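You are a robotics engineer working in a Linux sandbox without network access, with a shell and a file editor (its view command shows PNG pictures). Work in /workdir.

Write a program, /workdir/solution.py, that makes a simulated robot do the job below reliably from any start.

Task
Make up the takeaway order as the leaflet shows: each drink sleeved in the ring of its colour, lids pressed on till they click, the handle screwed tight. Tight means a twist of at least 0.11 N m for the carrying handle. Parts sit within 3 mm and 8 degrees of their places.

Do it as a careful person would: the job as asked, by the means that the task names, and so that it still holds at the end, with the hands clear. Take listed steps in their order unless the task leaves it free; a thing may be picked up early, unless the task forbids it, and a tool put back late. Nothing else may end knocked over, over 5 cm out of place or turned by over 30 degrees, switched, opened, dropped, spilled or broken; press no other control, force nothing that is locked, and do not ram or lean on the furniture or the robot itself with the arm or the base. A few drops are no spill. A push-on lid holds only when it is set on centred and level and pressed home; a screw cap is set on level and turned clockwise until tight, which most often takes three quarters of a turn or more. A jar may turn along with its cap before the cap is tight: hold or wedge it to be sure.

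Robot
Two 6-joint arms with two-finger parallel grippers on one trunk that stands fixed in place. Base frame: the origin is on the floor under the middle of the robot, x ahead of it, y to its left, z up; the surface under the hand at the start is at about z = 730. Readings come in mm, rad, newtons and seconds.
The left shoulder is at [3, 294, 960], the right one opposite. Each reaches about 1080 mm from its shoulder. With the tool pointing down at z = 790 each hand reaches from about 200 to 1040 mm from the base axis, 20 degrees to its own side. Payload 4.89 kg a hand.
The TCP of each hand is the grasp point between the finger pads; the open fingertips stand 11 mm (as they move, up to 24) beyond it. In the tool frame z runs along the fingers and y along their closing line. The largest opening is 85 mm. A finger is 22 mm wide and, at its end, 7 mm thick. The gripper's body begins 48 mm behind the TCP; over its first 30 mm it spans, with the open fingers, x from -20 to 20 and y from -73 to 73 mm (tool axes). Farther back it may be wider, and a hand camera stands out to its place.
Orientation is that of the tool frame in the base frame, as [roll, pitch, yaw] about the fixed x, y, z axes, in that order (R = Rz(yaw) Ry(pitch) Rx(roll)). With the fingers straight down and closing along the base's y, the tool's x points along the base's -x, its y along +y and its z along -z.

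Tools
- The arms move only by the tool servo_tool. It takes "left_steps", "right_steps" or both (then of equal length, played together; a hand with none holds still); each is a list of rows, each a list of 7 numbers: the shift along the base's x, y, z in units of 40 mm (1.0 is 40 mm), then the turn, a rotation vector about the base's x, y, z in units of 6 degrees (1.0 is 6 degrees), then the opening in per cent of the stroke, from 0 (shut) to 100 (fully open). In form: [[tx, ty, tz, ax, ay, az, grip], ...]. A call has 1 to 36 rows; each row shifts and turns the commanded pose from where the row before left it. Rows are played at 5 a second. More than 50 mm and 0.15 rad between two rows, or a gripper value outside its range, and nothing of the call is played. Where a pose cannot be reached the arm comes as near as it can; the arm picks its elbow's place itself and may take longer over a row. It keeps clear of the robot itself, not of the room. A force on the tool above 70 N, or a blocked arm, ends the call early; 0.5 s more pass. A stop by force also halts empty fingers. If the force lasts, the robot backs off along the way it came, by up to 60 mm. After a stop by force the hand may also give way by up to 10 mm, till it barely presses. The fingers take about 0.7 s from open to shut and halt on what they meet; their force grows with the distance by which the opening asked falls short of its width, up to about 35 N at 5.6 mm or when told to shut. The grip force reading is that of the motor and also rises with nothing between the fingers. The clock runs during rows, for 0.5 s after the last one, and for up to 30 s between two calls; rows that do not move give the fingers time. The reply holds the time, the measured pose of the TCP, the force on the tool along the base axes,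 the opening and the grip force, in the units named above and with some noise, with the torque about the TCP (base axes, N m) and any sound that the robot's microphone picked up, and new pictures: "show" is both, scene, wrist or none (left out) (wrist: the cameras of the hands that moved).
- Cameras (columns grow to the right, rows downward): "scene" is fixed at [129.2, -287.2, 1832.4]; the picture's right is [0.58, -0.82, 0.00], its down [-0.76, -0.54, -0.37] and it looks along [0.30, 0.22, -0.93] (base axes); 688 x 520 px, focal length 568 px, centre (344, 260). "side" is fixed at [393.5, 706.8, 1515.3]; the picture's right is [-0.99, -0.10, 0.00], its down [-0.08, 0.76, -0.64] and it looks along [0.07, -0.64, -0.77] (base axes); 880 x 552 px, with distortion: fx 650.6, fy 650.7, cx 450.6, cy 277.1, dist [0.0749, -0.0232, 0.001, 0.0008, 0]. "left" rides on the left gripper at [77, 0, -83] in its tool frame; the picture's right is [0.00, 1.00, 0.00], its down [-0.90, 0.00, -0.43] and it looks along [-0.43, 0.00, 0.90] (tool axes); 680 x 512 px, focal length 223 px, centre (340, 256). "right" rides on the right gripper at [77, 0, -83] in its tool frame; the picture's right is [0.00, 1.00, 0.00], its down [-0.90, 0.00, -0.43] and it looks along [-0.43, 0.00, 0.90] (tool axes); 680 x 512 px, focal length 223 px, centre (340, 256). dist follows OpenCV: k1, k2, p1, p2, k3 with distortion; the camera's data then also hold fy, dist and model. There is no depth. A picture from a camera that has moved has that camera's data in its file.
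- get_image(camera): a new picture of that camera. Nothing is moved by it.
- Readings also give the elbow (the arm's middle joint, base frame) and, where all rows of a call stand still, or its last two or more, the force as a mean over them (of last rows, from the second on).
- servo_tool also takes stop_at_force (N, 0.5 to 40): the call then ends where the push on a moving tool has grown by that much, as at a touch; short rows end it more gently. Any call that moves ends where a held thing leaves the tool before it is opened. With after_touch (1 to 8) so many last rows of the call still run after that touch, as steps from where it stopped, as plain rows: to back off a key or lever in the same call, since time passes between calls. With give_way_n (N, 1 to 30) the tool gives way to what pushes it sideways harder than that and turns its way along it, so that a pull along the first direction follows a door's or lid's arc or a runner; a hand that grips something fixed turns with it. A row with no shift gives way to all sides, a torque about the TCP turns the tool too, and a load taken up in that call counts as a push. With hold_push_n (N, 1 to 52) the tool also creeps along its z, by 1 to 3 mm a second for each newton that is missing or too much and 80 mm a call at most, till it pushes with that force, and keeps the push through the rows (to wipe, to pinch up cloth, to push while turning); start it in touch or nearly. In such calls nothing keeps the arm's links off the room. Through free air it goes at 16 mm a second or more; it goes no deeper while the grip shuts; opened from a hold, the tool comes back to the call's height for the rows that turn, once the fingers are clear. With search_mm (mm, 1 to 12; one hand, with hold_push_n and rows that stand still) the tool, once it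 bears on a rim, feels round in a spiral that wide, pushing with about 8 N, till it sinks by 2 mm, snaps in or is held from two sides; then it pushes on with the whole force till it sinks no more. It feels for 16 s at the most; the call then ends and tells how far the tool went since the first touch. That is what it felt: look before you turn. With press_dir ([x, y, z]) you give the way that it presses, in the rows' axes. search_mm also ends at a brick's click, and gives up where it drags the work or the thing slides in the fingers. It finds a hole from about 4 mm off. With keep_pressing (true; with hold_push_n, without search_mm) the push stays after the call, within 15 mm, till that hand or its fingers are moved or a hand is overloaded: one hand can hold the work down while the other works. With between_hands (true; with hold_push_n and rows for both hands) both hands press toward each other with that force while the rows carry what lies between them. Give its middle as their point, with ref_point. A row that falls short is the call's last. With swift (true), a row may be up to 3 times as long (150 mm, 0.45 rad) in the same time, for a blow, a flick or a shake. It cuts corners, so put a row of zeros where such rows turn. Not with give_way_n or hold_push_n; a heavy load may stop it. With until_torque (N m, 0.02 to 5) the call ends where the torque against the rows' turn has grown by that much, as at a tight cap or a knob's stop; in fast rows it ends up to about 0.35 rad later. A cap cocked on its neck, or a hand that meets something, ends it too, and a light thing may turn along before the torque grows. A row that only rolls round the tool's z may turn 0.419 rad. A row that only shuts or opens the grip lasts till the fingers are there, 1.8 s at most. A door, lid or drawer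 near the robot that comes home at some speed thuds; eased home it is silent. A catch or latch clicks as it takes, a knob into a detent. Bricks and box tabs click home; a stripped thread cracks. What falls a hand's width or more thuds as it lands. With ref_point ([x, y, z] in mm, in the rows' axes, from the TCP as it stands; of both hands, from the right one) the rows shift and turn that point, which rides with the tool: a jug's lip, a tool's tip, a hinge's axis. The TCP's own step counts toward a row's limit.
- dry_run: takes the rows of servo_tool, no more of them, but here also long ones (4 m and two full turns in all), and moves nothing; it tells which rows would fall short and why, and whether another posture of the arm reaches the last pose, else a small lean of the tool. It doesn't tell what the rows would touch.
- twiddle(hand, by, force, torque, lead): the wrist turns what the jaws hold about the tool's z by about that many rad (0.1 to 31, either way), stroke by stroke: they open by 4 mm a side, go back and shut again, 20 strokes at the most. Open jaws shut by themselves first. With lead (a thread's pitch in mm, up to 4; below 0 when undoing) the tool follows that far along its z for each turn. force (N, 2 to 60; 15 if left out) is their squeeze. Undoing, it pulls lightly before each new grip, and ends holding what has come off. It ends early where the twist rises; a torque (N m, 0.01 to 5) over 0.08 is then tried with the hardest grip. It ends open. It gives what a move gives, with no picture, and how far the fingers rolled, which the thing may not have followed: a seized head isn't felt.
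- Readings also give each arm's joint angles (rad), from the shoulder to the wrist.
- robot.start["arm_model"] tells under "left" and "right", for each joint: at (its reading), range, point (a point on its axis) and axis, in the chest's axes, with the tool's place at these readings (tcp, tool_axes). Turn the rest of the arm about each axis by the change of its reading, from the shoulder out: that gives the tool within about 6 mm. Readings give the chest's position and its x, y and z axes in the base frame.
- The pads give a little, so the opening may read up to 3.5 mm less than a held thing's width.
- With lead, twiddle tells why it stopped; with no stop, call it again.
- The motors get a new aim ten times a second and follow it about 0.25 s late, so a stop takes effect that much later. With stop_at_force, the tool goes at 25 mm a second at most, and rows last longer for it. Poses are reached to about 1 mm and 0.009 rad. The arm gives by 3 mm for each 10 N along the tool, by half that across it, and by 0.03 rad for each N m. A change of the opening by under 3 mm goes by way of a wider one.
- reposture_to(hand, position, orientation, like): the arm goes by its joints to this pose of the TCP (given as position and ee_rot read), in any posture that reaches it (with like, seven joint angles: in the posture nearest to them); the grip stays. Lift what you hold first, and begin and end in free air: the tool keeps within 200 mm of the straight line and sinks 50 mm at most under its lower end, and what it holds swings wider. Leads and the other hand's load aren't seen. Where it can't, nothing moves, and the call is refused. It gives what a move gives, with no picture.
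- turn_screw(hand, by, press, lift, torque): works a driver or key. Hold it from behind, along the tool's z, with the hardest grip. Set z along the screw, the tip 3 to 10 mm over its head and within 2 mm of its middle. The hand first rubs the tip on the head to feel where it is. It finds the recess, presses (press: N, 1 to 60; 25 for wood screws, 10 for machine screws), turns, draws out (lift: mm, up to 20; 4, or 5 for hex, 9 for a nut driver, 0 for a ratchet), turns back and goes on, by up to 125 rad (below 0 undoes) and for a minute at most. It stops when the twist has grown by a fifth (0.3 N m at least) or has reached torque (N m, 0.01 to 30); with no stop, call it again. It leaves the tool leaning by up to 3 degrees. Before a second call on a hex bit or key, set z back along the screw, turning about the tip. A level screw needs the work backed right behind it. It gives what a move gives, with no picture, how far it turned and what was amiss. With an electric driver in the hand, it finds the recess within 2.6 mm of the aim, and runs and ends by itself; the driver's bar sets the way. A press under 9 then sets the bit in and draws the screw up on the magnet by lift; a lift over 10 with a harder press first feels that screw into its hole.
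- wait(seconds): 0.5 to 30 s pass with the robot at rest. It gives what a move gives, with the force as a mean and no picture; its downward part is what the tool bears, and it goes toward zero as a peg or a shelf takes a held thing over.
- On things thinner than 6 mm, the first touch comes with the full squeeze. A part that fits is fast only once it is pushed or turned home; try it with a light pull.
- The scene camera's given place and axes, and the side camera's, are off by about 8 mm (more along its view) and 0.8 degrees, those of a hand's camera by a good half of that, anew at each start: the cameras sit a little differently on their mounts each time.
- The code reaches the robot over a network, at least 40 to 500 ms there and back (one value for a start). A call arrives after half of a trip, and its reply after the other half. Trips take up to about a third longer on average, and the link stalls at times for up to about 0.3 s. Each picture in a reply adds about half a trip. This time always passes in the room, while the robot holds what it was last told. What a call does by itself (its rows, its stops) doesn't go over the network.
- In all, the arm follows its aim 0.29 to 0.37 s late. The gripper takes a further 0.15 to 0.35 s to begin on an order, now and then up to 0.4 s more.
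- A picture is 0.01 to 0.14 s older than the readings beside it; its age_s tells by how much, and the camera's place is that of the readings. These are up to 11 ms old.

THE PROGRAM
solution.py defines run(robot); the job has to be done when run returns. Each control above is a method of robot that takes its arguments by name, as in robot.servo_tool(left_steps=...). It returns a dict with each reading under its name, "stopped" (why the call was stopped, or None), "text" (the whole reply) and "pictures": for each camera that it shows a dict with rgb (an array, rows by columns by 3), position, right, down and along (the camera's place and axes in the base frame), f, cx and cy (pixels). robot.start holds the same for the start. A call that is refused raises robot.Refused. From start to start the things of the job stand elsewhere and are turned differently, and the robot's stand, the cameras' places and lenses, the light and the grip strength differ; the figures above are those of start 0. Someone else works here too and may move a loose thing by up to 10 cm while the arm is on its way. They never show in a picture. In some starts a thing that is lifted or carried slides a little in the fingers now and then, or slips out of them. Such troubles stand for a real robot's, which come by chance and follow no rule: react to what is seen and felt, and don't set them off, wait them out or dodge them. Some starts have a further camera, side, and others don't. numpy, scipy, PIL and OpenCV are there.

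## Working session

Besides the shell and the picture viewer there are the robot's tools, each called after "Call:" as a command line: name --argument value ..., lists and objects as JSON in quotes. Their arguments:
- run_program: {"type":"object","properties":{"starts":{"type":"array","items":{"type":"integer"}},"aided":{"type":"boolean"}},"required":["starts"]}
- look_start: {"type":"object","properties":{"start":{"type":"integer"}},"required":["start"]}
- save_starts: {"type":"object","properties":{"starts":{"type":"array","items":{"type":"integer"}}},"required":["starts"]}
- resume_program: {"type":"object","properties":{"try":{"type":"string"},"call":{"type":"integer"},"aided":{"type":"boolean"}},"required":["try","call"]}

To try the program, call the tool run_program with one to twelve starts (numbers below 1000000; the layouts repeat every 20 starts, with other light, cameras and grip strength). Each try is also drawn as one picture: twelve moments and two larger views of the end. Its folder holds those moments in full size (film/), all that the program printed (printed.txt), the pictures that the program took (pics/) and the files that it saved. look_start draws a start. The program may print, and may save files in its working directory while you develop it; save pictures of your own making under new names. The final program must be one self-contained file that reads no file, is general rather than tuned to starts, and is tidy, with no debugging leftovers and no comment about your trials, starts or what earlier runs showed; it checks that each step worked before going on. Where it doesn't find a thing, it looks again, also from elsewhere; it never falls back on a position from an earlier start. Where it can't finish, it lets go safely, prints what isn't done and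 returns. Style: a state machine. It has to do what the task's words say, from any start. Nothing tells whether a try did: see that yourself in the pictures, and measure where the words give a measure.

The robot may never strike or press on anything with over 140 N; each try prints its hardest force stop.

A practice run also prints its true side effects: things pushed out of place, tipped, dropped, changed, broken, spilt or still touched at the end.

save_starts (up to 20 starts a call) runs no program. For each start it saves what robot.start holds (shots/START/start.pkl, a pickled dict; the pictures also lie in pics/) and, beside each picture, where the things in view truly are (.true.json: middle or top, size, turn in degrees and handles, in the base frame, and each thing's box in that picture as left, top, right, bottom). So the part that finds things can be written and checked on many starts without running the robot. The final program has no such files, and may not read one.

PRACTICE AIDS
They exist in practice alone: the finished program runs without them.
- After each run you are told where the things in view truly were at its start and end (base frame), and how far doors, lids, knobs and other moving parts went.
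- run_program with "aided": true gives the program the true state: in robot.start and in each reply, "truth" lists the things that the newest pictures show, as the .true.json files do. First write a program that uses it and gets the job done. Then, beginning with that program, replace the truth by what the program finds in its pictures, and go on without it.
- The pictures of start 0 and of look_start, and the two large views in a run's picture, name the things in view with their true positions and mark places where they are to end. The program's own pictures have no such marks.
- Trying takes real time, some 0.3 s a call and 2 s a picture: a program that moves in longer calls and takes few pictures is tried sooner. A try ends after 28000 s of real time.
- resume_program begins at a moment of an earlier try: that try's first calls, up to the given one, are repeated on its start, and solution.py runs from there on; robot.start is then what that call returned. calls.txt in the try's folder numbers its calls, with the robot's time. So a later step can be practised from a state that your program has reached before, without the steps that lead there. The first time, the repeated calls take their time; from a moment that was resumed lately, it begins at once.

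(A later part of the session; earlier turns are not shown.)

```bash
cd /workdir; cat src/20_vision.py src/25_fallen.py
```

```text
# ---------------------------------------------------------------------------------------------------------------------
# Seeing
# ---------------------------------------------------------------------------------------------------------------------

FAINT_EDGE = 0.02
# The level circles (radius, z) by which round things are looked for.
TELLTALES = {"pot": [(17.5, 24.0)], "handle": [(17.0, 8.0), (17.0, 124.0)], "sleeve": [(27.5, 34.0)],
             "cup": [(28.8, 65.6)], "lid": [(31.5, 6.5)]}
FLAT = np.eye(6)[[0, 1]]
FLAT_AND_YAW = np.eye(6)[[0, 1, 5]]


def sample(image, pixels):
    pixels = np.ascontiguousarray(pixels, np.float32)
    if pixels.ndim == 2:
        return sample(image, pixels[None])[0]
    return cv2.remap(image, pixels, None, cv2.INTER_LINEAR)


def gradients(image):
    return cv2.Sobel(image, cv2.CV_32F, 1, 0, scale=0.125), cv2.Sobel(image, cv2.CV_32F, 0, 1, scale=0.125)


class View:
    """A hand camera's picture.  The mount is the camera's error (shift and turn), shared by all its views."""

    def __init__(self, picture, mount, opening):
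        self.rgb = np.ascontiguousarray(picture["rgb"], np.uint8)
        self.mount = mount
        self.focal = float(picture["f"])
        self.centre = np.array([picture["cx"], picture["cy"]], float) - 0.5
        self.given_place = np.array(picture["position"], float)
        self.given_axes = np.array([picture["right"], picture["down"], picture["along"]], float).T
        self.tones = cv2.GaussianBlur(self.rgb.astype(np.float32) + 0.6 * float(self.rgb.mean()), (0, 0), 0.6)
        self.clear = np.zeros(self.rgb.shape[:2], np.uint8)
        self.clear[3:-3, 3:-3] = 1
        for box in gripper_boxes(opening)[:9]:
            corners = np.array(list(itertools.product(*(box.reshape(3, 2) + [-1.0, 1.0]))))
            eye, axes = self.mounted(CAMERA_PLACE, CAMERA_AXES, mount)
            cv2.fillConvexPoly(self.clear, cv2.convexHull(self.pixels((corners - eye) @ axes).astype(np.int32)), 0)

    @staticmethod
    def mounted(place, axes, mount):
        return place + axes @ mount[:3], axes @ cv2.Rodrigues(np.radians(mount[3:]))[0]

    @property
    def eye(self):
        return self.given_place + self.given_axes @ self.mount[:3]

    def pixels(self, local):
        return np.clip(local[..., :2] / np.maximum(local[..., 2:], 1e-3) * self.focal + self.centre, -9999, 9999)

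    def project(self, points, mount=None):
        eye, axes = self.mounted(self.given_place, self.given_axes, self.mount if mount is None else mount)
        return self.pixels((points - eye) @ axes)

    def sees(self, points):
        return sample(self.clear, self.project(points)) > 0

    def colours(self, points):
        """Hue (degrees), saturation and value where the points show."""
        rgb = sample(self.rgb, self.project(points))
        hsv = cv2.cvtColor(rgb.reshape(-1, 1, 3).astype(np.float32) / 255, cv2.COLOR_RGB2HSV)
        return np.moveaxis(hsv.reshape(rgb.shape), -1, 0)


class Probe:
    """The edge strength that one view shows across each visible point of a thing's outline."""

    STEP = 0.5

    def __init__(self, view, thing, span, screens):
        own, tangents, signs = thing.outline(view.eye)
        points = thing.to_base(own)
        keep = view.sees(points) & ~behind(points, view.eye, screens)
        self.view, self.own, self.share = view, own[keep], keep.mean()
        if self.share < 0.15:
            return
        points, signs = points[keep], signs[keep, None]
        self.pixels = view.project(points)
        along = view.project(points + 0.1 * tangents[keep] @ thing.axes.T) - self.pixels
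        along /= np.linalg.norm(along, axis=1, keepdims=True) + 1e-9
        self.normals = along[:, ::-1] * [1, -1]
        depth = np.median((points - view.eye) @ view.given_axes[:, 2])
        count = int((3.0 + 1.5 * span * view.focal / depth) / self.STEP)
        self.offsets = np.arange(-count, count + 1) * self.STEP
        spots = self.pixels[:, None] + self.offsets[:, None] * self.normals[:, None]
        across, lengthwise = (sample(view.tones, spots + 0.6 * d[:, None]) - sample(view.tones, spots - 0.6 * d[:, None])
                              for d in (self.normals, along))
        energy = (across ** 2).sum(axis=2) - 2.0 * (lengthwise ** 2).sum(axis=2)
        self.strength = np.sqrt(np.maximum(energy, 0.0)) * (signs * across.sum(axis=2) >= 0)
        self.strength *= sample(view.clear, spots) / sample(view.tones, spots).mean(axis=(1, 2))[:, None]

    def travel(self, thing, mount=None):
        """How far, in pixels along the normals, the outline moves if the thing takes another pose."""
        return ((self.view.project(thing.to_base(self.own), mount) - self.pixels) * self.normals).sum(axis=1)

    def slopes(self, thing, twists):
        """The travel for a unit of each twist, in columns."""
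        return np.array([self.travel(nudged(thing, 0.1 * twist)) / 0.1 for twist in twists]).T

    def votes(self, travels):
        """The edge evidence for each column of travels."""
        nearby = cv2.dilate(self.strength, np.ones((1, 7), np.uint8))
        evidence = cv2.GaussianBlur(self.strength ** 2 / (nearby + 3 * FAINT_EDGE) ** 2, (5, 1), 0)
        index = np.clip(np.rint((travels - self.offsets[0]) / self.STEP).astype(int), 0, len(self.offsets) - 1)
        return np.take_along_axis(evidence, index, axis=1).sum(axis=0)

    def edges(self):
        """For each point, the offset of the nearest clear edge and a weight, which is 0 where there is none."""
        before, here, after = self.strength[:, :-2], self.strength[:, 1:-1], self.strength[:, 2:]
        peak = (here >= before) & (here > after) & (here > FAINT_EDGE)
        offsets = self.offsets[1:-1] + self.STEP * 0.5 * (after - before) / np.maximum(2 * here - before - after, 1e-9)
        offsets = np.where(peak, offsets, 9.0)
        weights = peak * here / (here + 3 * FAINT_EDGE)
        best = np.argmax(weights * np.exp(-offsets ** 2 / 4.0), axis=1)[:, None]
        return np.take_along_axis(offsets, best, 1)[:, 0], np.take_along_axis(weights, best, 1)[:, 0]


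def probes_of(thing, views, span=0.0, screens=()):
    probes = [Probe(view, thing, span, screens) for view in views]
    return [probe for probe in probes if probe.share >= 0.15]


def screens_of(things):
    return np.vstack([np.zeros((0, 4))] + [thing.discs() for thing in things])


def nearest(views, place, count):
    """The views that look at a place from nearest."""
    return sorted(views, key=lambda view: flat_distance(view.eye + 190 * view.given_axes[:, 2], place))[:count]


def nudged(thing, twist):
    """The thing shifted by twist[:3] and turned by twist[3:], both in the base's axes."""
    return thing.at(thing.place + twist[:3], cv2.Rodrigues(np.radians(twist[3:]))[0] @ thing.axes)


def sweep(thing, views, twists, span, count, screens=()):
    """Of a grid of shifts along the twists, the one with most edge evidence; its support is the mean evidence."""
    probes = probes_of(thing, views, span, screens)
    shifts = np.array(list(itertools.product(np.linspace(-span, span, count), repeat=len(twists))))
    votes = sum(probe.votes(probe.slopes(thing, twists) @ shifts.T) for probe in probes)
    if not np.any(votes):
        return thing.at(thing.place)
    thing = nudged(thing, shifts[np.argmax(votes)] @ twists)
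    thing.support = votes.max() / sum(len(probe.own) for probe in probes)
    return thing


def fit(thing, views, span=0.0, freedom=None, others=()):
    """The pose within about span of the given one that best explains the views' edges.

    The rows of freedom are the twists by which the pose may change; the first two are searched.  The result's support
    is the share of its visible outline that lies on edges.
    """
    if freedom is None:
        freedom = FLAT if thing.kind in FRUSTUMS else FLAT_AND_YAW
    screens = screens_of(others)
    if span:
        thing = sweep(thing, views, freedom[:2], span, 2 * min(15, int(span / 0.4)) + 1, screens)
        if span > 6:
            return fit(thing, views, span / 4, freedom, others)
    for tolerance in (1.5, 1.0, 0.7, 0.5, None):
        probes = probes_of(thing, views, screens=screens)
        if not probes:
            return thing.at(thing.place)
        offsets, weights = np.hstack([probe.edges() for probe in probes])
        if tolerance is None:
            thing.support = float(np.mean((np.abs(offsets) < 1.0) * np.minimum(1.0, 2 * weights)))
            return thing
        jacobian = np.vstack([probe.slopes(thing, freedom) for probe in probes])
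        weighted = jacobian.T * weights / (1 + (offsets / tolerance) ** 2)
        step = np.linalg.solve(weighted @ jacobian + 0.05 * np.eye(len(freedom)), weighted @ offsets)
        thing = nudged(thing, step @ freedom)


def plainest(fits, handicaps):
    """Of fits with more and more freedom, the best one; the freer ones must win by their handicaps."""
    return fits[np.argmax([fitted.support - handicap for fitted, handicap in zip(fits, handicaps)])]


def calibrate(carrier, views):
    """Set the mount that the views share so that they agree on the carrier, and return the carrier."""
    mount = views[0].mount
    sighted = [fit(fit(carrier, [view], 14.0), [view], 3.0, np.eye(6)) for view in views]
    for tolerance in (1.0, 1.0, 1.0, 0.7, 0.7, 0.5, 0.4, 0.3, 0.3):
        probes = [probe for view, seen in zip(views, sighted) for probe in probes_of(seen, [view])]
        edges = [probe.edges() for probe in probes]

        def misfit(values):
            moved = nudged(carrier, values[6:] @ FLAT_AND_YAW)
            gaps = [(probe.travel(moved, values[:6]) - offsets) * weights
                    for probe, (offsets, weights) in zip(probes, edges)]
            return np.concatenate(gaps + [values[:3] / 20, values[3:6] / 2])

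        loss = "soft_l1" if tolerance == 1.0 else "cauchy"
        values = least_squares(misfit, np.r_[mount, 0, 0, 0], loss=loss, f_scale=tolerance).x
        mount[:] = values[:6]
        carrier = nudged(carrier, values[6:] @ FLAT_AND_YAW)
        sighted = [carrier] * len(views)
    return fit(carrier, views)


def level_grid(area, z, pitch):
    x, y = np.meshgrid(np.arange(area[0], area[1], pitch), np.arange(area[2], area[3], pitch))
    return np.dstack([x, y, np.full_like(x, z)])


def overlay(views, grid, measure):
    """The mean of measure(view) over the views that see each point of the grid; near views count for more."""
    total, weight = 0.0, 0.02
    for view in views:
        share = view.sees(grid) * np.minimum(1.0, (400.0 / np.linalg.norm(grid - view.eye, axis=-1)) ** 4)
        total, weight = total + measure(view) * share, weight + share
    return (total / weight).astype(np.float32)


def summits(score, grid, count, least):
    """The grid points of the highest local maxima."""
    rows, columns = np.nonzero((score >= cv2.dilate(score, np.ones((15, 15), np.uint8))) & (score > least))
    best = np.argsort(-score[rows, columns])[:count]
    return grid[rows[best], columns[best]]


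def ring_kernel(radius, width):
    """A ring that sums to 1, and the direction of each of its cells."""
    size = int(radius + 3 * width)
    y, x = np.mgrid[-size:size + 1, -size:size + 1]
    ring = np.exp(-0.5 * ((np.hypot(x, y) - radius) / width) ** 2)
    return ring / ring.sum(), np.arctan2(y, x)


def likeness(view, points, hue, spread):
    """How strongly the points show a hue."""
    hues, saturation, _ = view.colours(points)
    return np.exp(-0.5 * (wrap(hues - hue) / spread) ** 2) * np.clip(3 * saturation - 0.6, 0, 1)


def ring_colours(view, points):
    return np.array([likeness(view, points, hue, 12.0 if hue < 60 else 30.0) for hue in HUES.values()])


def band_colours(cup, views, others):
    """How strongly the band round a cup shows each of the rings' colours."""
    points = cup.to_base(np.vstack([circle(26.1 + 0.14 * (z - 41.3), z)[:, :3] for z in (45, 49, 53, 57, 61)]))
    outward = (points - cup.place) * [1, 1, 0] / cup.radius
    total = np.full(len(HUES), 1e-6)
    for view in views:
        sight = view.eye - points
        facing = (outward * sight).sum(axis=1) / np.linalg.norm(sight, axis=1)
        shown = (facing > 0.35) & view.sees(points) & ~behind(points, view.eye, screens_of(others))
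        total += ring_colours(view, points) @ shown
    return dict(zip(HUES, total / total.sum()))


def find_carrier(views):
    """The carrier, from the pattern of its coloured rings."""
    pitch = 4.0
    grid = level_grid(AREA, TABLE + RING_TOP, pitch)
    ring = ring_kernel(28 / pitch, 1.2)[0]
    maps = []
    for tint in overlay(views, grid, lambda view: ring_colours(view, grid)):
        maps.append(np.sqrt(np.maximum(cv2.filter2D(tint, -1, ring) - cv2.blur(tint, (5, 5)), 0)))
    best = (-1.0, None)
    for yaw in range(0, 360, 3):
        axes, score = turn("z", yaw), 0
        for tint, centre in zip(maps, RINGS.values()):
            shift = np.c_[np.eye(2), -axes[:2, :2] @ centre / pitch]
            score = score + cv2.warpAffine(tint, shift, tint.shape[::-1])
        if score.max() > best[0]:
            best = (score.max(), Thing("carrier", grid.reshape(-1, 3)[score.argmax()] - RING_TOP * UP, axes))
    tries = [fit(nudged(best[1], yaw * np.eye(6)[5]), views, 12.0) for yaw in (-3, 0, 3)]
    return max(tries, key=lambda carrier: carrier.support)


def edge_field(views, grid):
    """The direction of the edges that the views agree on in a level plane, as cosine and sine of twice the angle."""
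    def field(view):
        gx, gy = gradients(np.log1p(sample(view.tones, view.project(grid))))
        xx, yy, xy = (gx * gx).sum(axis=2), (gy * gy).sum(axis=2), (gx * gy).sum(axis=2)
        return np.array([xx - yy, 2 * xy]) / (cv2.dilate(xx + yy, np.ones((3, 3), np.uint8)) + FAINT_EDGE ** 2)

    return overlay(views, grid, field)


def find_leaflet(views):
    """The leaflet, from the edges of its foot, its sides and its dark picture."""
    pitch = 4.0
    left, right, bottom, top = LEAFLET_PLAN
    levels = (0.0, bottom, (bottom + top) / 2, top, 120.0)
    fields = [[cv2.GaussianBlur(part, (0, 0), 1.0) for part in edge_field(views, level_grid(AREA, TABLE + z, pitch))]
              for z in levels]
    grid = level_grid(AREA, TABLE, pitch)
    marks = [(0, y, 0.0) for y in np.linspace(-0.45, 0.45, 5) * LEAFLET[0]]
    marks += [(k, side * LEAFLET[0] / 2, 90.0) for k in (2, 3, 4) for side in (-1, 1)]
    marks += [(k, y, 0.0) for k in (1, 3) for y in np.linspace(left, right, 5)[1:-1]]
    marks += [(2, left, 90.0), (2, right, 90.0)]
    guesses = []
    for yaw in np.arange(-45, 45.1, 1.5):
        axes, score = turn("z", yaw), 0
        for k, y, facing in marks:
            double = math.radians(2 * (yaw + facing))
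            agreement = np.maximum(fields[k][0] * math.cos(double) + fields[k][1] * math.sin(double), 0)
            shift = np.c_[np.eye(2), -axes[:2, :2] @ (levels[k] * LEAFLET[1] / LEAFLET[2], y) / pitch]
            score = score + cv2.warpAffine(np.sqrt(agreement), shift, agreement.shape[::-1])
        guesses.append((score.max(), Thing("leaflet", grid.reshape(-1, 3)[score.argmax()], axes)))
    guesses.sort(key=lambda guess: -guess[0])
    return max((fit(guess, views, 8.0) for _, guess in guesses[:3]), key=lambda leaflet: leaflet.support)


def guesses_for(kind, views, area, count):
    """Poses on the table at which a thing of this kind may stand."""
    pitch = 2.0
    if kind == "biscuit":
        score = 1.0
        for z in (32.0, 42.0, 52.0):
            grid = level_grid(area, TABLE + z, pitch)
            score = np.minimum(score, overlay(views, grid, lambda view: likeness(view, grid, 5.0, 12.0)))
        spots = summits(cv2.GaussianBlur(score, (0, 0), 2.5), grid, count, 0.1)
        return [[Thing(kind, (x, y, TABLE + z), turn("z", yaw)) for yaw in range(0, 180, 20) for z in (RACK_FLOOR, 0.0)]
                for x, y, _ in spots]
    score = 1.0
    for radius, z in TELLTALES[kind]:
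        grid = level_grid(area, TABLE + z, pitch)
        cosine, sine = edge_field(views, grid)
        ring, angle = ring_kernel(radius / pitch, 0.7)
        match = cv2.filter2D(cosine, -1, ring * np.cos(2 * angle)) + cv2.filter2D(sine, -1, ring * np.sin(2 * angle))
        score = score * np.maximum(match, 0) ** (1 / len(TELLTALES[kind]))
    return [[Thing(kind, (x, y, TABLE))] for x, y, _ in summits(score, grid, count, 0.08)]


# ---------------------------------------------------------------------------------------------------------------------
# Seeing a part that has fallen, and may lie in any pose
# ---------------------------------------------------------------------------------------------------------------------

# Colours as against the table's, in logarithms: red to green, blue to green, brightness; then their spread.
TINTS = {
    "biscuit": [(0.40, 0.16, -0.6, 0.12)],
    "pot": [(-0.11, 0.10, 0.3, 0.05)],
    "handle": [(0.10, -0.07, -0.3, 0.04)],
    "sleeve": [(0.12, -0.09, -0.4, 0.05)],
    "cup": [(-0.11, 0.12, -0.4, 0.05), (0.45, 0.15, -0.4, 0.15), (-0.45, -0.03, -0.3, 0.15),
            (-0.40, 0.55, -0.3, 0.12), (0.28, -0.30, -0.1, 0.12)],
    "lid": [(-0.17, 0.26, 0.45, 0.05)],
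}
RESTING_TILTS = {"biscuit": (0, 90), "pot": (0, 78, 180), "handle": (0, 90, 180), "sleeve": (0, 83, 180),
                 "cup": (0, 83, 180), "lid": (0,)}


def tinted(view, kind):
    """How well each pixel shows the colours of a kind of part."""
    spots = level_grid((400.0, 900.0, -500.0, 500.0), TABLE, 20.0)
    shades = np.log(cv2.GaussianBlur(view.rgb.astype(np.float32), (0, 0), 1.0) + 10.0)
    shades -= np.median(sample(shades, view.project(spots))[view.sees(spots)], axis=0)
    tints = shades @ np.array([[1, -1, 0], [0, -1, 1], [1 / 3] * 3], np.float32).T
    misfits = [((tints - tint[:3]) ** 2 @ [1.0, 1.0, 0.04]) / tint[3] ** 2 for tint in TINTS[kind]]
    return np.exp(-0.5 * np.min(misfits, axis=0)).astype(np.float32)


def heart(part):
    """The middle of what bears a part's colours; of the handle, that is the knob."""
    return part.to_base((part.height - 9.0) * UP) if part.kind == "handle" else part.middle


def leads_for(kind, views, lost_at):
    """Points in the room at which the views agree on a patch of a kind's colours, the likeliest first."""
    pitch = 4.0
    images = {view: tinted(view, kind) for view in views}
    grids = np.array([level_grid(AREA, TABLE + z, pitch) for z in np.arange(8.0, 130.0, 12.0)])
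    score = np.array([overlay(views, grid, lambda view: sample(images[view], view.project(grid))) for grid in grids])
    blur = np.array([0.0, 0.6, 0.6]) * Thing(kind, UP).radius / pitch
    score = ndimage.gaussian_filter(score ** 3, blur) - ndimage.gaussian_filter(score ** 3, 2.5 * blur)
    peaks = (score >= ndimage.maximum_filter(score, (7, 9, 9))) & (score > 0.001)
    nearness = np.exp(-np.linalg.norm((grids[peaks] - lost_at)[:, :2], axis=1) / 200.0)
    return grids[peaks][np.argsort(-score[peaks] * nearness)] - 6.0 * UP


def attitudes(kind, at_rest):
    """Axes spread evenly over the ways in which a part can rest on a plane, or else over all ways."""
    step = 9.0 if kind == "handle" else 18.0
    for tilt in RESTING_TILTS[kind] if at_rest else np.arange(0.0, max(90.0, *RESTING_TILTS[kind]) + 1.0, step):
        yaws = np.linspace(0.0, 360.0, 1 + int(360.0 / step * math.sin(math.radians(tilt))), endpoint=False)
        spins = range(0, 180, 90 if at_rest and tilt else 30) if kind == "biscuit" else [0]
        for yaw, spin in itertools.product(yaws, spins):
            yield turn("z", yaw) @ turn("y", tilt) @ turn("z", spin)


def right_way_up(biscuit, views):
    """The biscuit with its ends told apart: its print reads upward, and has its tall letters first and last."""
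    z, y = np.mgrid[10.0:42.1:0.5, -7.0:7.1:0.5]
    outer = abs(z - BISCUIT[2] / 2) > 8.0
    evidence = 0.02 * biscuit.axes[2, 2]
    for view in views:
        eye = biscuit.to_own(view.eye)
        face = np.dstack([np.full_like(y, BISCUIT[0] / 2), y, z]) * [np.sign(eye[0]), np.sign(eye[0]), 1.0]
        green = sample(view.tones, view.project(biscuit.to_base(face)))[..., 1]
        ink = np.maximum(green - np.median(green), 1e-6)
        lean = np.average(y, weights=ink * ~outer) - np.average(y, weights=ink * outer)
        evidence += lean * math.exp(-lean ** 2) * (250.0 * eye[0] / (eye @ eye)) ** 2
    if evidence < 0:
        biscuit.place, biscuit.axes = biscuit.to_base(BISCUIT[2] * UP), biscuit.axes @ turn("x", 180.0)
    return biscuit


def fallen_at(kind, lead, ground, views, others):
    """The pose of a part near a lead that best explains the views, by preference one at rest on the ground.

    Its support is marked down if its colours are wrong or little of it shows.
    """
    images, screens = [tinted(view, kind) for view in views], screens_of(others)

    def checked(part):
        core = heart(part) + part.radius * np.array(list(itertools.product((-0.45, 0.0, 0.45), repeat=3)))
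        tint = np.mean([sample(image, view.project(core)) for view, image in zip(views, images)])
        part.support *= math.sqrt(min(1.0, 5 * tint))
        return part

    rated = []
    for at_rest, freedom, handicap in ((True, FLAT_AND_YAW, 0.0), (False, np.eye(6), 0.08)):
        guesses = []
        for axes in attitudes(kind, at_rest):
            guess = Thing(kind, lead - heart(Thing(kind, np.zeros(3), axes)), axes)
            sunk = ground - guess.bottom
            if at_rest or sunk < 40.0:
                guess.place[2] += sunk if at_rest else max(0.0, sunk + 12.0)
                guesses.append(checked(sweep(guess, views, freedom[:3], 14.0, 13, screens)))
        for guess in sorted(guesses, key=lambda thing: -thing.support)[:12]:
            part = checked(fit(fit(guess, views, 0.0, freedom, others), views, 2.0, freedom, others))
            probes = [Probe(view, part, 0.0, screens) for view in views]
            part.support *= min(1.0, 2 * np.mean([probe.share for probe in probes]))
            size = sum(len(probe.own) for probe in probes)
            if part.bottom > TABLE - 4.0:
                rated.append(((part.support - handicap - 0.2) * math.sqrt(size), part))
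    part = max(rated, key=lambda entry: entry[0])[1]
    return right_way_up(part, views) if kind == "biscuit" else part
```

```bash
cd /workdir; cat src/30_arm.py src/40_scene.py
```

```text
# ---------------------------------------------------------------------------------------------------------------------
# Moving
# ---------------------------------------------------------------------------------------------------------------------

STROKE = 85.0
FINGERS_DOWN = np.diag([-1.0, 1.0, -1.0])
ROWS_PER_CALL = 36
BRISK, STEADY, GENTLE = 45.0, 30.0, 12.0  # mm a row


class Trouble(Exception):
    """A step did not go as planned."""


class Pose(NamedTuple):
    """A pose of the TCP.

    At yaw 0 the camera is on the robot's side of the fingers.  At pitch 0 the fingers point down; with more they point
    away from the camera's side.
    """

    place: np.ndarray
    yaw: float = 0.0
    pitch: float = 0.0

    @property
    def axes(self):
        return turn("z", self.yaw) @ turn("y", -self.pitch) @ FINGERS_DOWN

    def shifted(self, shift):
        return self._replace(place=self.place + shift)

    def at_height(self, z):
        return self.shifted((z - self.place[2]) * UP)


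class Arm:
    """One arm with its gripper and its camera."""

    def __init__(self, robot, name):
        self.robot, self.name = robot, name
        self.side = 1 if name == "left" else -1
        self.mount = np.zeros(6)
        self.heard = ""
        self.read(robot.start)
        self.grip = STROKE
        model = robot.start["arm_model"][name]
        joints = np.array(model["point"] + [model["tcp"]], float) + robot.start["chest position"]
        hinges = np.array(model["axis"], float)
        self.root = joints[0]
        self.offset = abs((joints[5] - joints[0]) @ hinges[1])
        self.length = sum(np.linalg.norm(np.cross(joints[k + 1] - joints[k], hinges[1])) for k in (2, 3))
        self.wrist, self.hand = (abs((joints[7] - joints[5]) @ hinges[k]) for k in (5, 6))

    def read(self, reply):
        self.reply = reply
        self.place = np.array(reply[f"{self.name}_position"], float)
        self.axes = Rotation.from_euler("xyz", reply[f"{self.name}_ee_rot"]).as_matrix()
        self.opening = float(reply[f"{self.name}_grip_width"])
        self.heard += str(reply.get("heard", ""))

    def heading(self, place):
        """The direction in which the arm points with its hand there; also the middle of the wrist's range of yaw."""
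        slant = math.asin(min(1.0, self.offset / flat_distance(place, self.root)))
        return bearing(place - self.root) + self.side * math.degrees(slant)

    def wrist_joints(self, pose):
        """The middles of the wrist's three joints in a pose, from the hand's to the forearm's."""
        pointing = pose.axes[:, 2]
        last = pose.place - self.hand * pointing
        across = turn("z", self.heading(last))[:, 1]
        link = np.cross(pointing, across)
        second = last - self.wrist * link / np.linalg.norm(link)
        return np.array([last, second, second + self.side * self.offset * across])

    def spare_reach(self, pose):
        """How much farther the arm could stretch in a pose."""
        return self.length - np.linalg.norm(self.wrist_joints(pose)[-1] - self.root)

    def within_reach(self, pose):
        """The pose, drawn in if it is too far out."""
        return pose.shifted(min(0.0, self.spare_reach(pose) - 30.0) * turn("z", self.heading(pose.place))[:, 0])

    def can_follow(self, poses):
        try:
            reply = self.robot.dry_run(**{f"{self.name}_steps": self.rows(poses, 3 * BRISK, 24.0)})
        except self.robot.Refused:
            return False
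        return "fall short" not in reply["text"]

    @property
    def pose(self):
        heading = self.heading(self.place)
        yaw = heading + wrap(bearing(-self.axes[:, 0]) - heading)
        return Pose(self.place, yaw, -math.degrees(math.asin(self.axes[2, 0])))

    def row(self, shift=(0, 0, 0), swing=(0, 0, 0)):
        return [*(float(v) / 40 for v in shift), *(float(v) / 6 for v in swing), float(100 * self.grip / STROKE)]

    def rows(self, poses, step=BRISK, degrees=8.0):
        """Rows that lead from the measured pose through the poses."""
        start, axes, rows = self.pose, self.axes, []
        for goal in poses:
            shift, swing = goal.place - start.place, math.hypot(goal.yaw - start.yaw, goal.pitch - start.pitch)
            count = max(1, math.ceil(np.linalg.norm(shift) / step), math.ceil(swing / degrees))
            for share in np.arange(1, count + 1) / count:
                following = Pose(*(a + share * (b - a) for a, b in zip(start, goal))).axes
                rows.append(self.row(shift / count, Rotation.from_matrix(following @ axes.T).as_rotvec(degrees=True)))
                axes = following
            start = goal
        return rows

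    def play(self, rows, **options):
        return play({self: rows}, **options)

    def follow(self, poses, step=BRISK, **options):
        stopped = self.play(self.rows(poses, step), **options)
        if stopped:
            raise Trouble(stopped)

    def trim(self, pose, point=np.zeros(3), tolerance=0.4):
        """Correct the arm's own scatter in free air, as it shows at a point of the tool frame."""
        for slack in tolerance + 0.08 * np.arange(8):
            error = pose.place - self.place + (pose.axes - self.axes) @ point
            if math.hypot(*error[:2]) < slack and abs(error[2]) < 1.3:
                return
            self.follow([pose], GENTLE)

    def sink(self, depth, force=3.0):
        """Go straight down by depth at the most, and tell whether the push grew by force on the way."""
        count = min(ROWS_PER_CALL, math.ceil(depth))
        stopped = self.play([self.row(-depth / count * UP)] * count, stop_at_force=force)
        if stopped and "left the tool" in stopped:
            raise Trouble(stopped)
        return stopped is not None

    def feel_round(self):
        """From a touch on a rim, feel for the opening and sink into it."""
        self.play([self.row()] * 3, hold_push_n=3.0, search_mm=3.0, press_dir=[0.0, 0.0, -1.0])

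    def twist(self, centre, degrees, step, torque, **options):
        """Turn about the vertical through a point, and tell whether the torque grew by so much on the way."""
        count = max(1, math.ceil(abs(degrees) / step))
        path = [turn("z", angle) @ (self.place - centre) for angle in np.linspace(0.0, degrees, count + 1)]
        rows = [self.row(shift, degrees / count * UP) for shift in np.diff(path, axis=0)]
        stopped = self.play(rows, until_torque=torque, **options)
        if stopped and "torque" not in stopped:
            raise Trouble(stopped)
        return stopped is not None

    def torque(self):
        """The steady torque on the tool about the vertical."""
        readings = []
        for _ in range(3):
            self.read(self.robot.wait(seconds=0.5))
            readings.append(self.reply[f"{self.name}_moment"][2])
        return float(np.mean(readings))

        self.grip = float(np.clip(opening, 0.0, STROKE))
        self.play([self.row()] * 2)

    def look(self):
        self.play([self.row()], show="wrist")
        pictures = self.reply.get("pictures") or {}
        if self.name not in pictures:
            pictures = self.robot.get_image(camera=self.name)["pictures"]
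        return View(pictures[self.name], self.mount, self.opening)


def play(rows, **options):
    """Play each arm's rows until they end or something stops them, and return the reason for a stop."""
    robot = next(iter(rows)).robot
    count = max(map(len, rows.values()))
    rows = {arm: own + [arm.row()] * (count - len(own)) for arm, own in rows.items()}
    for first in range(0, count, ROWS_PER_CALL):
        steps = {f"{arm.name}_steps": own[first:first + ROWS_PER_CALL] for arm, own in rows.items()}
        try:
            reply = robot.servo_tool(**steps, **options)
        except robot.Refused as refusal:
            raise Trouble(f"a move was refused: {refusal}") from refusal
        for arm in rows:
            arm.read(reply)
        if "out of reach" in reply["text"]:
            raise Trouble("an arm fell short of its aim")
        if reply["stopped"]:
            return reply["stopped"]
    return None


# ---------------------------------------------------------------------------------------------------------------------
# What is on the table
# ---------------------------------------------------------------------------------------------------------------------


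class Handling(NamedTuple):
    """How a kind of part is recognised, held and put in."""

    least_support: float  # in the pictures from afar
    width: float  # between the pads
    tip: float  # height of the fingertips above its foot
    entry: float  # height of its foot where it can first touch its berth
    seat: float  # height of its foot at rest in its berth
    steady: float  # tilt from which it still settles on its foot


PARTS = {
    "biscuit": Handling(0.50, 10.0, 30.0, SLOT_TOP, 7.0, 4.0),
    "pot": Handling(0.52, 36.0, 14.0, WELL_TOP, 7.0, 25.0),
    "handle": Handling(0.60, 33.5, 110.0, STUD_TOP, 15.6, 6.0),
    "sleeve": Handling(0.50, 58.0, 18.0, RING_TOP, RING_LEDGE, 30.0),
    "cup": Handling(0.42, 58.0, 48.0, 49.0, 7.0, 15.0),
    "lid": Handling(0.62, 53.0, 7.0, 73.0, 69.0, 45.0),
}
FASTENED = ("handle", "lid")
CARRIER_SUPPORT = 0.45
CALIBRATED_SUPPORT = 0.72
LEAFLET_SUPPORT = 0.35
CLOSE_SUPPORT = 0.6
FALLEN_SUPPORT_AFAR, FALLEN_SUPPORT = 0.48, 0.64


class Berth:
    """A place on the carrier; part is the thing that sits there, in the carrier's frame."""

    def __init__(self, kind, spot, name, colour=None):
        self.kind, self.spot, self.name, self.colour = kind, np.array([*spot, 0.0]), name, colour
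        self.part = None
        self.fastened = False


def leaflet_order():
    berths = [Berth("biscuit", spot, f"biscuit in slot {k}") for k, spot in enumerate(SLOTS, 1)]
    berths += [Berth("pot", spot, f"cream pot in well {k}") for k, spot in enumerate(WELLS, 1)]
    berths += [Berth("handle", (0.0, 0.0), "handle screwed tight")]
    for kind in ("sleeve", "cup", "lid"):
        berths += [Berth(kind, spot, f"{kind} at the {colour} ring", colour if kind == "cup" else None)
                   for colour, spot in RINGS.items()]
    return berths


def gripper_points(opening):
    """Points that fill the gripper's boxes."""
    points = []
    for x0, x1, y0, y1, z0, z1 in gripper_boxes(opening):
        xs, ys = (np.linspace(low, high, 2 + int((high - low) / 12)) for low, high in ((x0, x1), (y0, y1)))
        box = np.array(list(itertools.product(xs, ys, np.linspace(z0, z1, 2 + int((z1 - z0) / (x1 - x0) * 1.5)))))
        if x1 == y1:  # The wrist is round.
            box[:, :2] *= x1 / np.maximum(x1, np.linalg.norm(box[:, :2], axis=1, keepdims=True))
        points.append(box)
    return np.vstack(points)


def clearances(points, discs):
    """The distance of each point from the nearest disc, taken as solid down to the table; negative inside."""
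    aside = np.hypot(points[:, 0:1] - discs[:, 0], points[:, 1:2] - discs[:, 1]) - discs[:, 3]
    above = points[:, 2:3] - discs[:, 2]
    gaps = np.where((aside > 0) & (above > 0), np.hypot(aside, above), np.maximum(aside, above))
    return gaps.min(axis=1, initial=np.inf)


class Scene:
    """Where things are, as last seen."""

    def __init__(self):
        self.carrier = self.leaflet = None
        self.loose = []
        self.seen = []
        self.doubted = None  # the part that the hand last went for in vain
        self.berths = leaflet_order()

    def open_berths(self, kind=None):
        return [berth for berth in self.berths if berth.part is None and kind in (None, berth.kind)]

    def seated(self):
        return [berth.part.out_of(self.carrier) for berth in self.berths if berth.part]

    def others(self, part=None):
        return [other for other in self.loose if other is not part] + self.seated()

    def around(self, part):
        """The things that may hide a part: all but those right under it."""
        return [other for other in self.others() if flat_distance(other.place, part.place) > 10.0]

    def settle(self, berth, part):
        berth.part = part.into(self.carrier)
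        self.loose = [other for other in self.loose if flat_distance(other.place, part.place) > 10.0]

    def goal(self, berth):
        """The berth's part as it will sit; a lid is centred on its cup."""
        below = [other.part.place for other in self.berths if other.part and np.array_equal(other.spot, berth.spot)]
        x, y, _ = below[-1] if below and berth.kind == "lid" else berth.spot
        return Thing(berth.kind, (x, y, PARTS[berth.kind].seat)).out_of(self.carrier)

    def behind_leaflet(self, place):
        x, y, _ = self.leaflet.to_own(place)
        return x > 0 and abs(y) < LEAFLET[0] / 2

    def on_carrier(self, place):
        return (np.abs(self.carrier.to_own(place)[:2]) < np.array(PLATE[:2]) / 2).all()

    def on_open_table(self, place):
        return not self.on_carrier(place) and not self.behind_leaflet(place)

    def sight(self, berth, views):
        """The part that the views show in a berth."""
        goal = self.goal(berth)
        if berth.kind == "handle":
            goal.place[2] = TABLE + STUD_SEAT
        freedoms = [None] if berth.kind == "biscuit" else [FLAT, np.eye(6)[:5]]
        return plainest([fit(goal, views, 4.0, freedom, self.around(goal)) for freedom in freedoms], (0.0, 0.1))

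    def sits(self, berth, part, slack=0.0, least_support=CLOSE_SUPPORT):
        """Whether a part that was seen is in its berth, or no more than slack above it."""
        own = part.into(self.carrier)
        seat = STUD_SEAT if berth.kind == "handle" else PARTS[berth.kind].seat
        return (part.support >= least_support and flat_distance(own.place, berth.spot) < PLACE_TOLERANCE
                and abs(own.place[2] - seat) < PLACE_TOLERANCE + slack
                and max(own.tilt, abs(own.yaw)) < TILT_TOLERANCE)

    def track_carrier(self, views, screen=None, search=False):
        """Update the carrier's pose, and tell whether the views show it."""
        others = self.others() + ([screen] if screen else [])
        carrier = fit(find_carrier(views) if search else self.carrier, views, 6.0, others=others)
        if carrier.support >= CARRIER_SUPPORT:
            self.carrier = carrier
        return self.carrier is carrier

    def take_stock(self, views):
        """Find the parts that are not yet in the carrier."""
        found = []
        for kind, handling in PARTS.items():
            wanted = len(self.open_berths(kind))
            for guesses in guesses_for(kind, views, AREA, wanted + 10) if wanted else []:
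                if self.on_open_table(guesses[0].place):
                    near = nearest(views, guesses[0].place, 6)
                    part = max((fit(guess, near, 4.0) for guess in guesses), key=lambda thing: thing.support)
                    doubted = self.doubted and flat_distance(part.place, self.doubted.place) < 6.0
                    if part.support >= handling.least_support and not doubted:
                        found.append(part)
        self.loose, self.doubted = [], None
        for part in sorted(found, key=lambda thing: PARTS[thing.kind].least_support - thing.support):
            apart = all(flat_distance(part.place, other.place) > 0.8 * (part.radius + other.radius)
                        for other in self.loose)
            if apart and len(self.stock(part.kind)) < len(self.open_berths(part.kind)):
                self.loose.append(part)
        self.seen += self.loose
        for berth in self.open_berths(self.open_berths()[0].kind) if self.open_berths() else []:
            if len(self.stock(berth.kind)) < len(self.open_berths(berth.kind)):
                part = self.sight(berth, nearest(views, self.carrier.place, 6))
                if part.support >= CLOSE_SUPPORT:
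                    self.loose.append(part)
        cups, colours = self.stock("cup"), [berth.colour for berth in self.open_berths("cup")]
        if cups:
            bands = [band_colours(cup, nearest(views, cup.place, 6), self.others(cup)) for cup in cups]
            match = [[band[colour] for colour in colours] for band in bands]
            for row, column in zip(*linear_sum_assignment(match, maximize=True)):
                cups[row].colour = colours[column]
        for berth, part in itertools.product(self.open_berths(), self.loose):
            fast = berth.fastened or berth.kind not in FASTENED
            if (part.kind, part.colour) == (berth.kind, berth.colour) and fast and self.sits(berth, part):
                self.settle(berth, part)

    def stock(self, kind):
        return [part for part in self.loose if part.kind == kind]

    def missing(self):
        return [kind for kind in PARTS if len(self.stock(kind)) < len(self.open_berths(kind))]

    def fallen(self, kind, lead, views, least_support):
        """The part that lies near a lead, if it is clearly seen, not one of the known ones and not in mid-air."""
        part = fallen_at(kind, lead, TABLE + PLATE[2] * self.on_carrier(lead), views, self.others())
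        known = any(np.linalg.norm(other.middle - part.middle) < 0.8 * min(part.height, part.radius)
                    for other in self.others() if other.kind == kind)
        borne = part.bottom < TABLE + RING_TOP or clearances(part.surface, self.obstacles()).min() < 8.0
        if part.support >= least_support and borne and not known and not self.behind_leaflet(part.middle):
            return part
        return None

    def leads(self, kind, views, lost_at):
        """Places where a missing part may lie, leaving out those in the leaflet or in a known part."""
        return [lead for lead in leads_for(kind, views, lost_at) if not self.behind_leaflet(lead) and not any(
            flat_distance(lead, other.place) < other.radius - 6.0 and lead[2] < other.place[2] + other.height + 3.0
            for other in self.others())]

    def replace(self, old, new):
        """Note that a loose part has moved, gone (new is None) or come (old is None)."""
        self.loose = [part for part in self.loose + [new] if part is not old and part is not None]

    def obstacles(self, apart_from=None):
        """Discs for all that the hand must keep off; the room behind the leaflet counts as solid."""
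        half, lean, height = LEAFLET[0] / 2, LEAFLET[1], LEAFLET[2]
        slope = [(x + 12.0, y, height * min(1.0, x / lean))
                 for x in np.arange(0.0, 2 * lean, 14.0) for y in np.linspace(6.0 - half, half - 6.0, 24)]
        rings = [(*spot, RING_TOP) for spot in RINGS.values()]
        return np.vstack([np.c_[self.leaflet.to_base(slope), np.full(len(slope), 12.0)],
                          np.c_[self.carrier.to_base(rings), np.full(len(rings), RING_OUTER)]]
                         + [other.discs() for other in self.others(apart_from)])

    def skyline(self, carried=None):
        """The height at which all but the leaflet is passed safely, leaving out the kind that is to be carried."""
        tops = [part.place[2] + part.height for part in self.others() if part.kind != carried]
        return 20.0 + max(tops, default=TABLE + RING_TOP)

    def before_leaflet(self, pose):
        """The pose, drawn back if it is level with the leaflet or behind it."""
        beyond = self.leaflet.to_own(pose.place)[0] + 30.0 + abs(pose.pitch)
        return pose.shifted(-max(0.0, beyond) * self.leaflet.axes[:, 0])

    def free_spots(self, apart_from=None):
        """Spots on the table, which is known to lie between the things seen on it, and the room around each."""
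        corners = np.array([thing.place[:2] for thing in self.seen + [self.carrier]], np.float32)
        hull = cv2.convexHull(corners)
        spots = np.array([spot for spot in level_grid(AREA, TABLE, 15.0).reshape(-1, 3)
                          if cv2.pointPolygonTest(hull, (float(spot[0]), float(spot[1])), False) >= 0])
        racks = [(*thing.place, 45.0) for thing in self.seen if thing.kind == "biscuit"]
        room = clearances(spots - 100 * UP, np.vstack([self.obstacles(apart_from)] + racks))
        beside_carrier = (np.abs(self.carrier.to_own(spots)[:, :2]) - np.array(PLATE[:2]) / 2).max(axis=1)
        return spots, np.minimum(room, beside_carrier)
```

```bash
cd /workdir; cat src/50_plan.py
```

```text
# ---------------------------------------------------------------------------------------------------------------------
# Planning
# ---------------------------------------------------------------------------------------------------------------------

APPROACH_GAP, RESCUE_GAP, RELEASE_GAP, SQUEEZE = 18.0, 9.0, 8.0, 7.0  # openings, as against a part's width
LEAST_REACH = 8.0
AMPLE_ROOM = 14.0
YAW_RANGE = 150.0
PITCH_RANGE = (-55.0, 35.0)  # in which the hand's body stays as high as its TCP
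ARM_RADIUS, FINGER_WIDTH = 70.0, 22.0
RESCUE_DEPTH = 9.0  # of the fingertips beyond a fallen part's axis
HAND_BODY = np.array([point for point in gripper_points(STROKE) if point[2] <= -48.0])


class Move(NamedTuple):
    """One part's journey in one hand: to its berth, or to a stopover on the table from where it can be taken there."""

    arm: Arm
    part: Thing
    berth: Berth
    stopover: Optional[Thing] = None


def gripped(kind, pitch=0.0):
    """A part in the tool frame, as it is held when it is taken standing with the hand pitched."""
    part, handling = Thing(kind, np.zeros(3), turn("z", 90.0)), PARTS[kind]
    overlap = (part.height - handling.tip) / 2
    pose = Pose((handling.tip + overlap) * UP, 0.0, pitch)
    return part.into(pose.shifted((overlap - fingertip(handling.width)) * pose.axes[:, 2]))


def righting(held):
    """For a part given in the tool frame: the pitch that brings it most nearly upright, and how far that falls short."""
    extra = 10.0 if held.height > 50.0 else 0.0
    wanted = math.degrees(math.atan2(-held.axes[0, 2], -held.axes[2, 2]))
    pitch = min(max(wanted, PITCH_RANGE[0] - extra), PITCH_RANGE[1] + extra)
    return pitch, wanted - pitch


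def can_stand(held):
    return abs(righting(held)[1]) <= PARTS[held.kind].steady


def holding(held, foot, yaw):
    """The pose in which a part, given in the tool frame, stands with its foot there, or lies if it can't stand."""
    pitch, shortfall = righting(held)
    if not can_stand(held):
        pitch = float(np.clip(pitch + shortfall - math.copysign(90.0, shortfall), *PITCH_RANGE))
    pose = Pose(foot, yaw, pitch)
    return pose.shifted(-pose.axes @ held.place)


def cruising(pose, held, skyline):
    """The pose, raised so that the fingers and what they hold pass over everything."""
    hang = fingertip(0.0) if held is None else held.middle[2] + held.height / 2
    return pose.at_height(skyline + hang)


def askew(arm, pose):
    """The pose, turned so that the camera looks from another side."""
    return pose._replace(yaw=pose.yaw + math.copysign(65.0, arm.heading(pose.place) - pose.yaw))


def spare_reach(scene, arm, kind, foot):
    """The arm's spare reach as it holds a part upright over a place."""
    held = gripped(kind)
    pose = holding(held, foot, 0.0)
    return arm.spare_reach(cruising(pose, held, scene.skyline(kind)))


def arm_room(arm, pose, discs):
    """How far the hand's body, the wrist and the forearm keep from the discs and the table."""
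    joints = arm.wrist_joints(pose)
    joints = np.vstack([joints, joints[-1] + np.outer((0.15, 0.3), arm.root - joints[-1])])
    body = HAND_BODY @ pose.axes.T + pose.place
    near = discs[np.linalg.norm(discs[:, :2] - pose.place[:2], axis=1) < 280.0]
    return min(clearances(body, near).min(), clearances(joints, discs).min() - ARM_RADIUS,
               joints[:, 2].min() - TABLE - RING_TOP - ARM_RADIUS)


def first_workable(scene, arm, rated, discs, least_room):
    """Of entries (rating, pose, poses that are to follow), the best one's pose, or None.

    Poses that are much pitched have to leave the arm room and pass a dry run.
    """
    for _, *poses in sorted(rated, key=lambda entry: -entry[0]):
        pitched = [pose for pose in poses if abs(pose.pitch) > 22.0]
        if all(arm_room(arm, pose, discs) > least_room for pose in pitched) and all(
                arm.can_follow([cruising(pose, None, scene.skyline() + 40.0), pose]) for pose in pitched):
            return poses[0]
    return None


def best_pose(scene, arm, held, target, gap, any_yaw=False):
    """The pose that holds a part as the target stands and leaves the hand most room, or None if none is in reach."""
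    heading = arm.heading(target.place)
    if target.kind == "biscuit" and not any_yaw:
        swings = [wrap(target.yaw + side - heading) for side in (-90.0, 90.0)]
    else:
        swings = np.arange(-YAW_RANGE, YAW_RANGE + 1, 5.0)
    discs = scene.obstacles(apart_from=target)
    distances = np.linalg.norm(discs[:, :2] - target.place[:2], axis=1)
    near = discs[(distances > 10.0) & (distances < 200.0)]
    points = gripper_points(PARTS[target.kind].width + gap)
    rated = []
    for swing in swings:
        pose = holding(held, target.place, heading + swing)
        reach = arm.spare_reach(cruising(pose, held, scene.skyline(target.kind)))
        if abs(swing) <= YAW_RANGE and reach >= LEAST_REACH - 4.0:
            room = clearances(points @ pose.axes.T + pose.place, near).min()
            regrasp = [] if can_stand(held) else [pose._replace(pitch=PITCH_RANGE[righting(held)[1] < 0])]
            rated.append((min(room, AMPLE_ROOM) + 0.1 * min(room, 3 * AMPLE_ROOM) - abs(swing) / 60, pose, *regrasp))
    return first_workable(scene, arm, rated, discs[distances > 10.0], 10.0)


def best_grasp(scene, arm, part):
    """The pose in which to take a part; the hand is pitched only as far as its reach demands."""
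    for pitch in np.arange(0.0, 31.0, 5.0):
        pose = best_pose(scene, arm, gripped(part.kind, pitch), part, APPROACH_GAP)
        if pose:
            return pose
    raise Trouble(f"a {part.kind} is out of reach")


def breadth(part, pose):
    """The part's extent along the fingers' closing line."""
    return np.ptp(part.surface @ pose.axes[:, 1])


def rescuer(scene, arms, part, last_arm, change):
    """The arm to pick a fallen part up with; where both reach it, the last one unless a change is called for."""
    reaches = {arm: spare_reach(scene, arm, part.kind, part.middle) for arm in arms}
    return max(arms, key=lambda arm: (min(reaches[arm], 100.0), (arm is last_arm) != change))


def grasps_across(arm, part):
    """Poses in which the fingers close across a part's axis, however it lies, and stay above its lowest point."""
    if part.kind == "biscuit":
        yaws = [bearing(axis) + side for axis in part.axes.T[:2] if abs(axis[2]) < 0.75 for side in (-90.0, 90.0)]
    else:
        yaws = bearing(part.axes[:, 2]) + np.arange(0.0, 360.0, 180.0 if 20.0 < part.tilt < 160.0 else 15.0)
    heading, floor = arm.heading(part.middle), max(TABLE, part.bottom) + 1.5
    swings = [swing for swing in wrap(np.array(yaws) - heading) if abs(swing) <= YAW_RANGE]
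    shifts = np.linspace(-24.0, 24.0, 7) if part.height > 3 * part.radius else [0.0]
    for swing, pitch, shift in itertools.product(swings, np.linspace(*PITCH_RANGE, 19), shifts):
        aim = Pose(part.to_base((max(17.0, part.height / 2) + shift) * UP), heading + swing, pitch)
        corner = aim.place[2] + RESCUE_DEPTH * aim.axes[2, 2] - FINGER_WIDTH / 2 * abs(aim.axes[2, 0])
        yield aim.shifted((RESCUE_DEPTH - fingertip(breadth(part, aim))) * aim.axes[:, 2] + max(0.0, floor - corner) * UP)


def rescue_grasp(scene, arm, part, tried):
    """The pose in which to take a fallen part: with room, unlike those tried, and if it can be, fit to stand it up."""
    discs, rated = scene.obstacles(), []
    near = discs[np.linalg.norm(discs[:, :2] - part.middle[:2], axis=1) < 200.0]
    for pose in grasps_across(arm, part):
        held = part.into(pose)
        reach = arm.spare_reach(cruising(pose, None, scene.skyline() + 40.0))
        palm = clearances(HAND_BODY @ pose.axes.T + pose.place, part.discs()).min()
        too_low = can_stand(held) and holding(held, np.zeros(3), 0.0).place[2] < FINGER_WIDTH
        if reach >= LEAST_REACH and palm > 0.0 and not too_low:
            room = clearances(gripper_points(breadth(part, pose) + RESCUE_GAP) @ pose.axes.T + pose.place, near).min()
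            repeats = sum(np.linalg.norm(np.hstack(pose) - np.hstack(other)) < 10.0 for other in tried)
            strain = abs(righting(held)[1]) / 30 + abs(pose.pitch) / 40 + flat_distance(pose.place, part.middle) / 30
            rated.append((min(room, 4.0) + min(room, 0.0) + 6.0 * can_stand(held) - 6.0 * repeats - strain, pose))
    pose = first_workable(scene, arm, rated, discs, 3.0)
    if pose is None:
        raise Trouble(f"the fallen {part.kind} is out of reach")
    return pose


def resting_place(scene, arms, part, held=None):
    """The part as it could stand nearby, where all these arms can take it and the first can put it as it is held."""
    spots, rooms = scene.free_spots(apart_from=part)
    scores = np.minimum(rooms, 70.0) - 0.03 * np.linalg.norm(spots - part.place, axis=1)
    for index in np.argsort(-scores):
        reach = min(spare_reach(scene, arm, part.kind, spots[index]) for arm in arms)
        if rooms[index] > part.radius + 8.0 and reach >= 2 * LEAST_REACH:
            target = part.at(spots[index], np.eye(3))
            if held is None or best_pose(scene, arms[0], held, target, APPROACH_GAP, any_yaw=True):
                return target
    raise Trouble("there is no free spot on the table")


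def next_move(scene, arms, last_arm):
    """A move for the leaflet's first unfinished step."""
    kind = scene.open_berths()[0].kind
    parts, berths = scene.stock(kind), scene.open_berths(kind)
    to_part = np.array([[spare_reach(scene, arm, kind, part.place) for part in parts] for arm in arms])
    to_berth = np.array([[spare_reach(scene, arm, kind, scene.goal(berth).place) for berth in berths] for arm in arms])
    to_both = np.minimum(to_part[:, :, None], to_berth[:, None, :])
    costs = np.array([[flat_distance(part.place, scene.goal(berth).place) + 1e6 * (part.colour != berth.colour)
                       for berth in berths] for part in parts]) + 1e3 * (to_both.max(axis=0) < LEAST_REACH)
    pairs = list(zip(*linear_sum_assignment(costs)))
    p, b = min(pairs, key=lambda pair: costs[pair] + 300.0 * (arms[to_both[:, pair[0], pair[1]].argmax()] is not last_arm))
    if to_both[:, p, b].max() >= LEAST_REACH:
        return Move(arms[to_both[:, p, b].argmax()], parts[p], berths[b])
    first, second = arms[to_part[:, p].argmax()], arms[to_berth[:, b].argmax()]
    return Move(first, parts[p], berths[b], resting_place(scene, (first, second), parts[p]))
```

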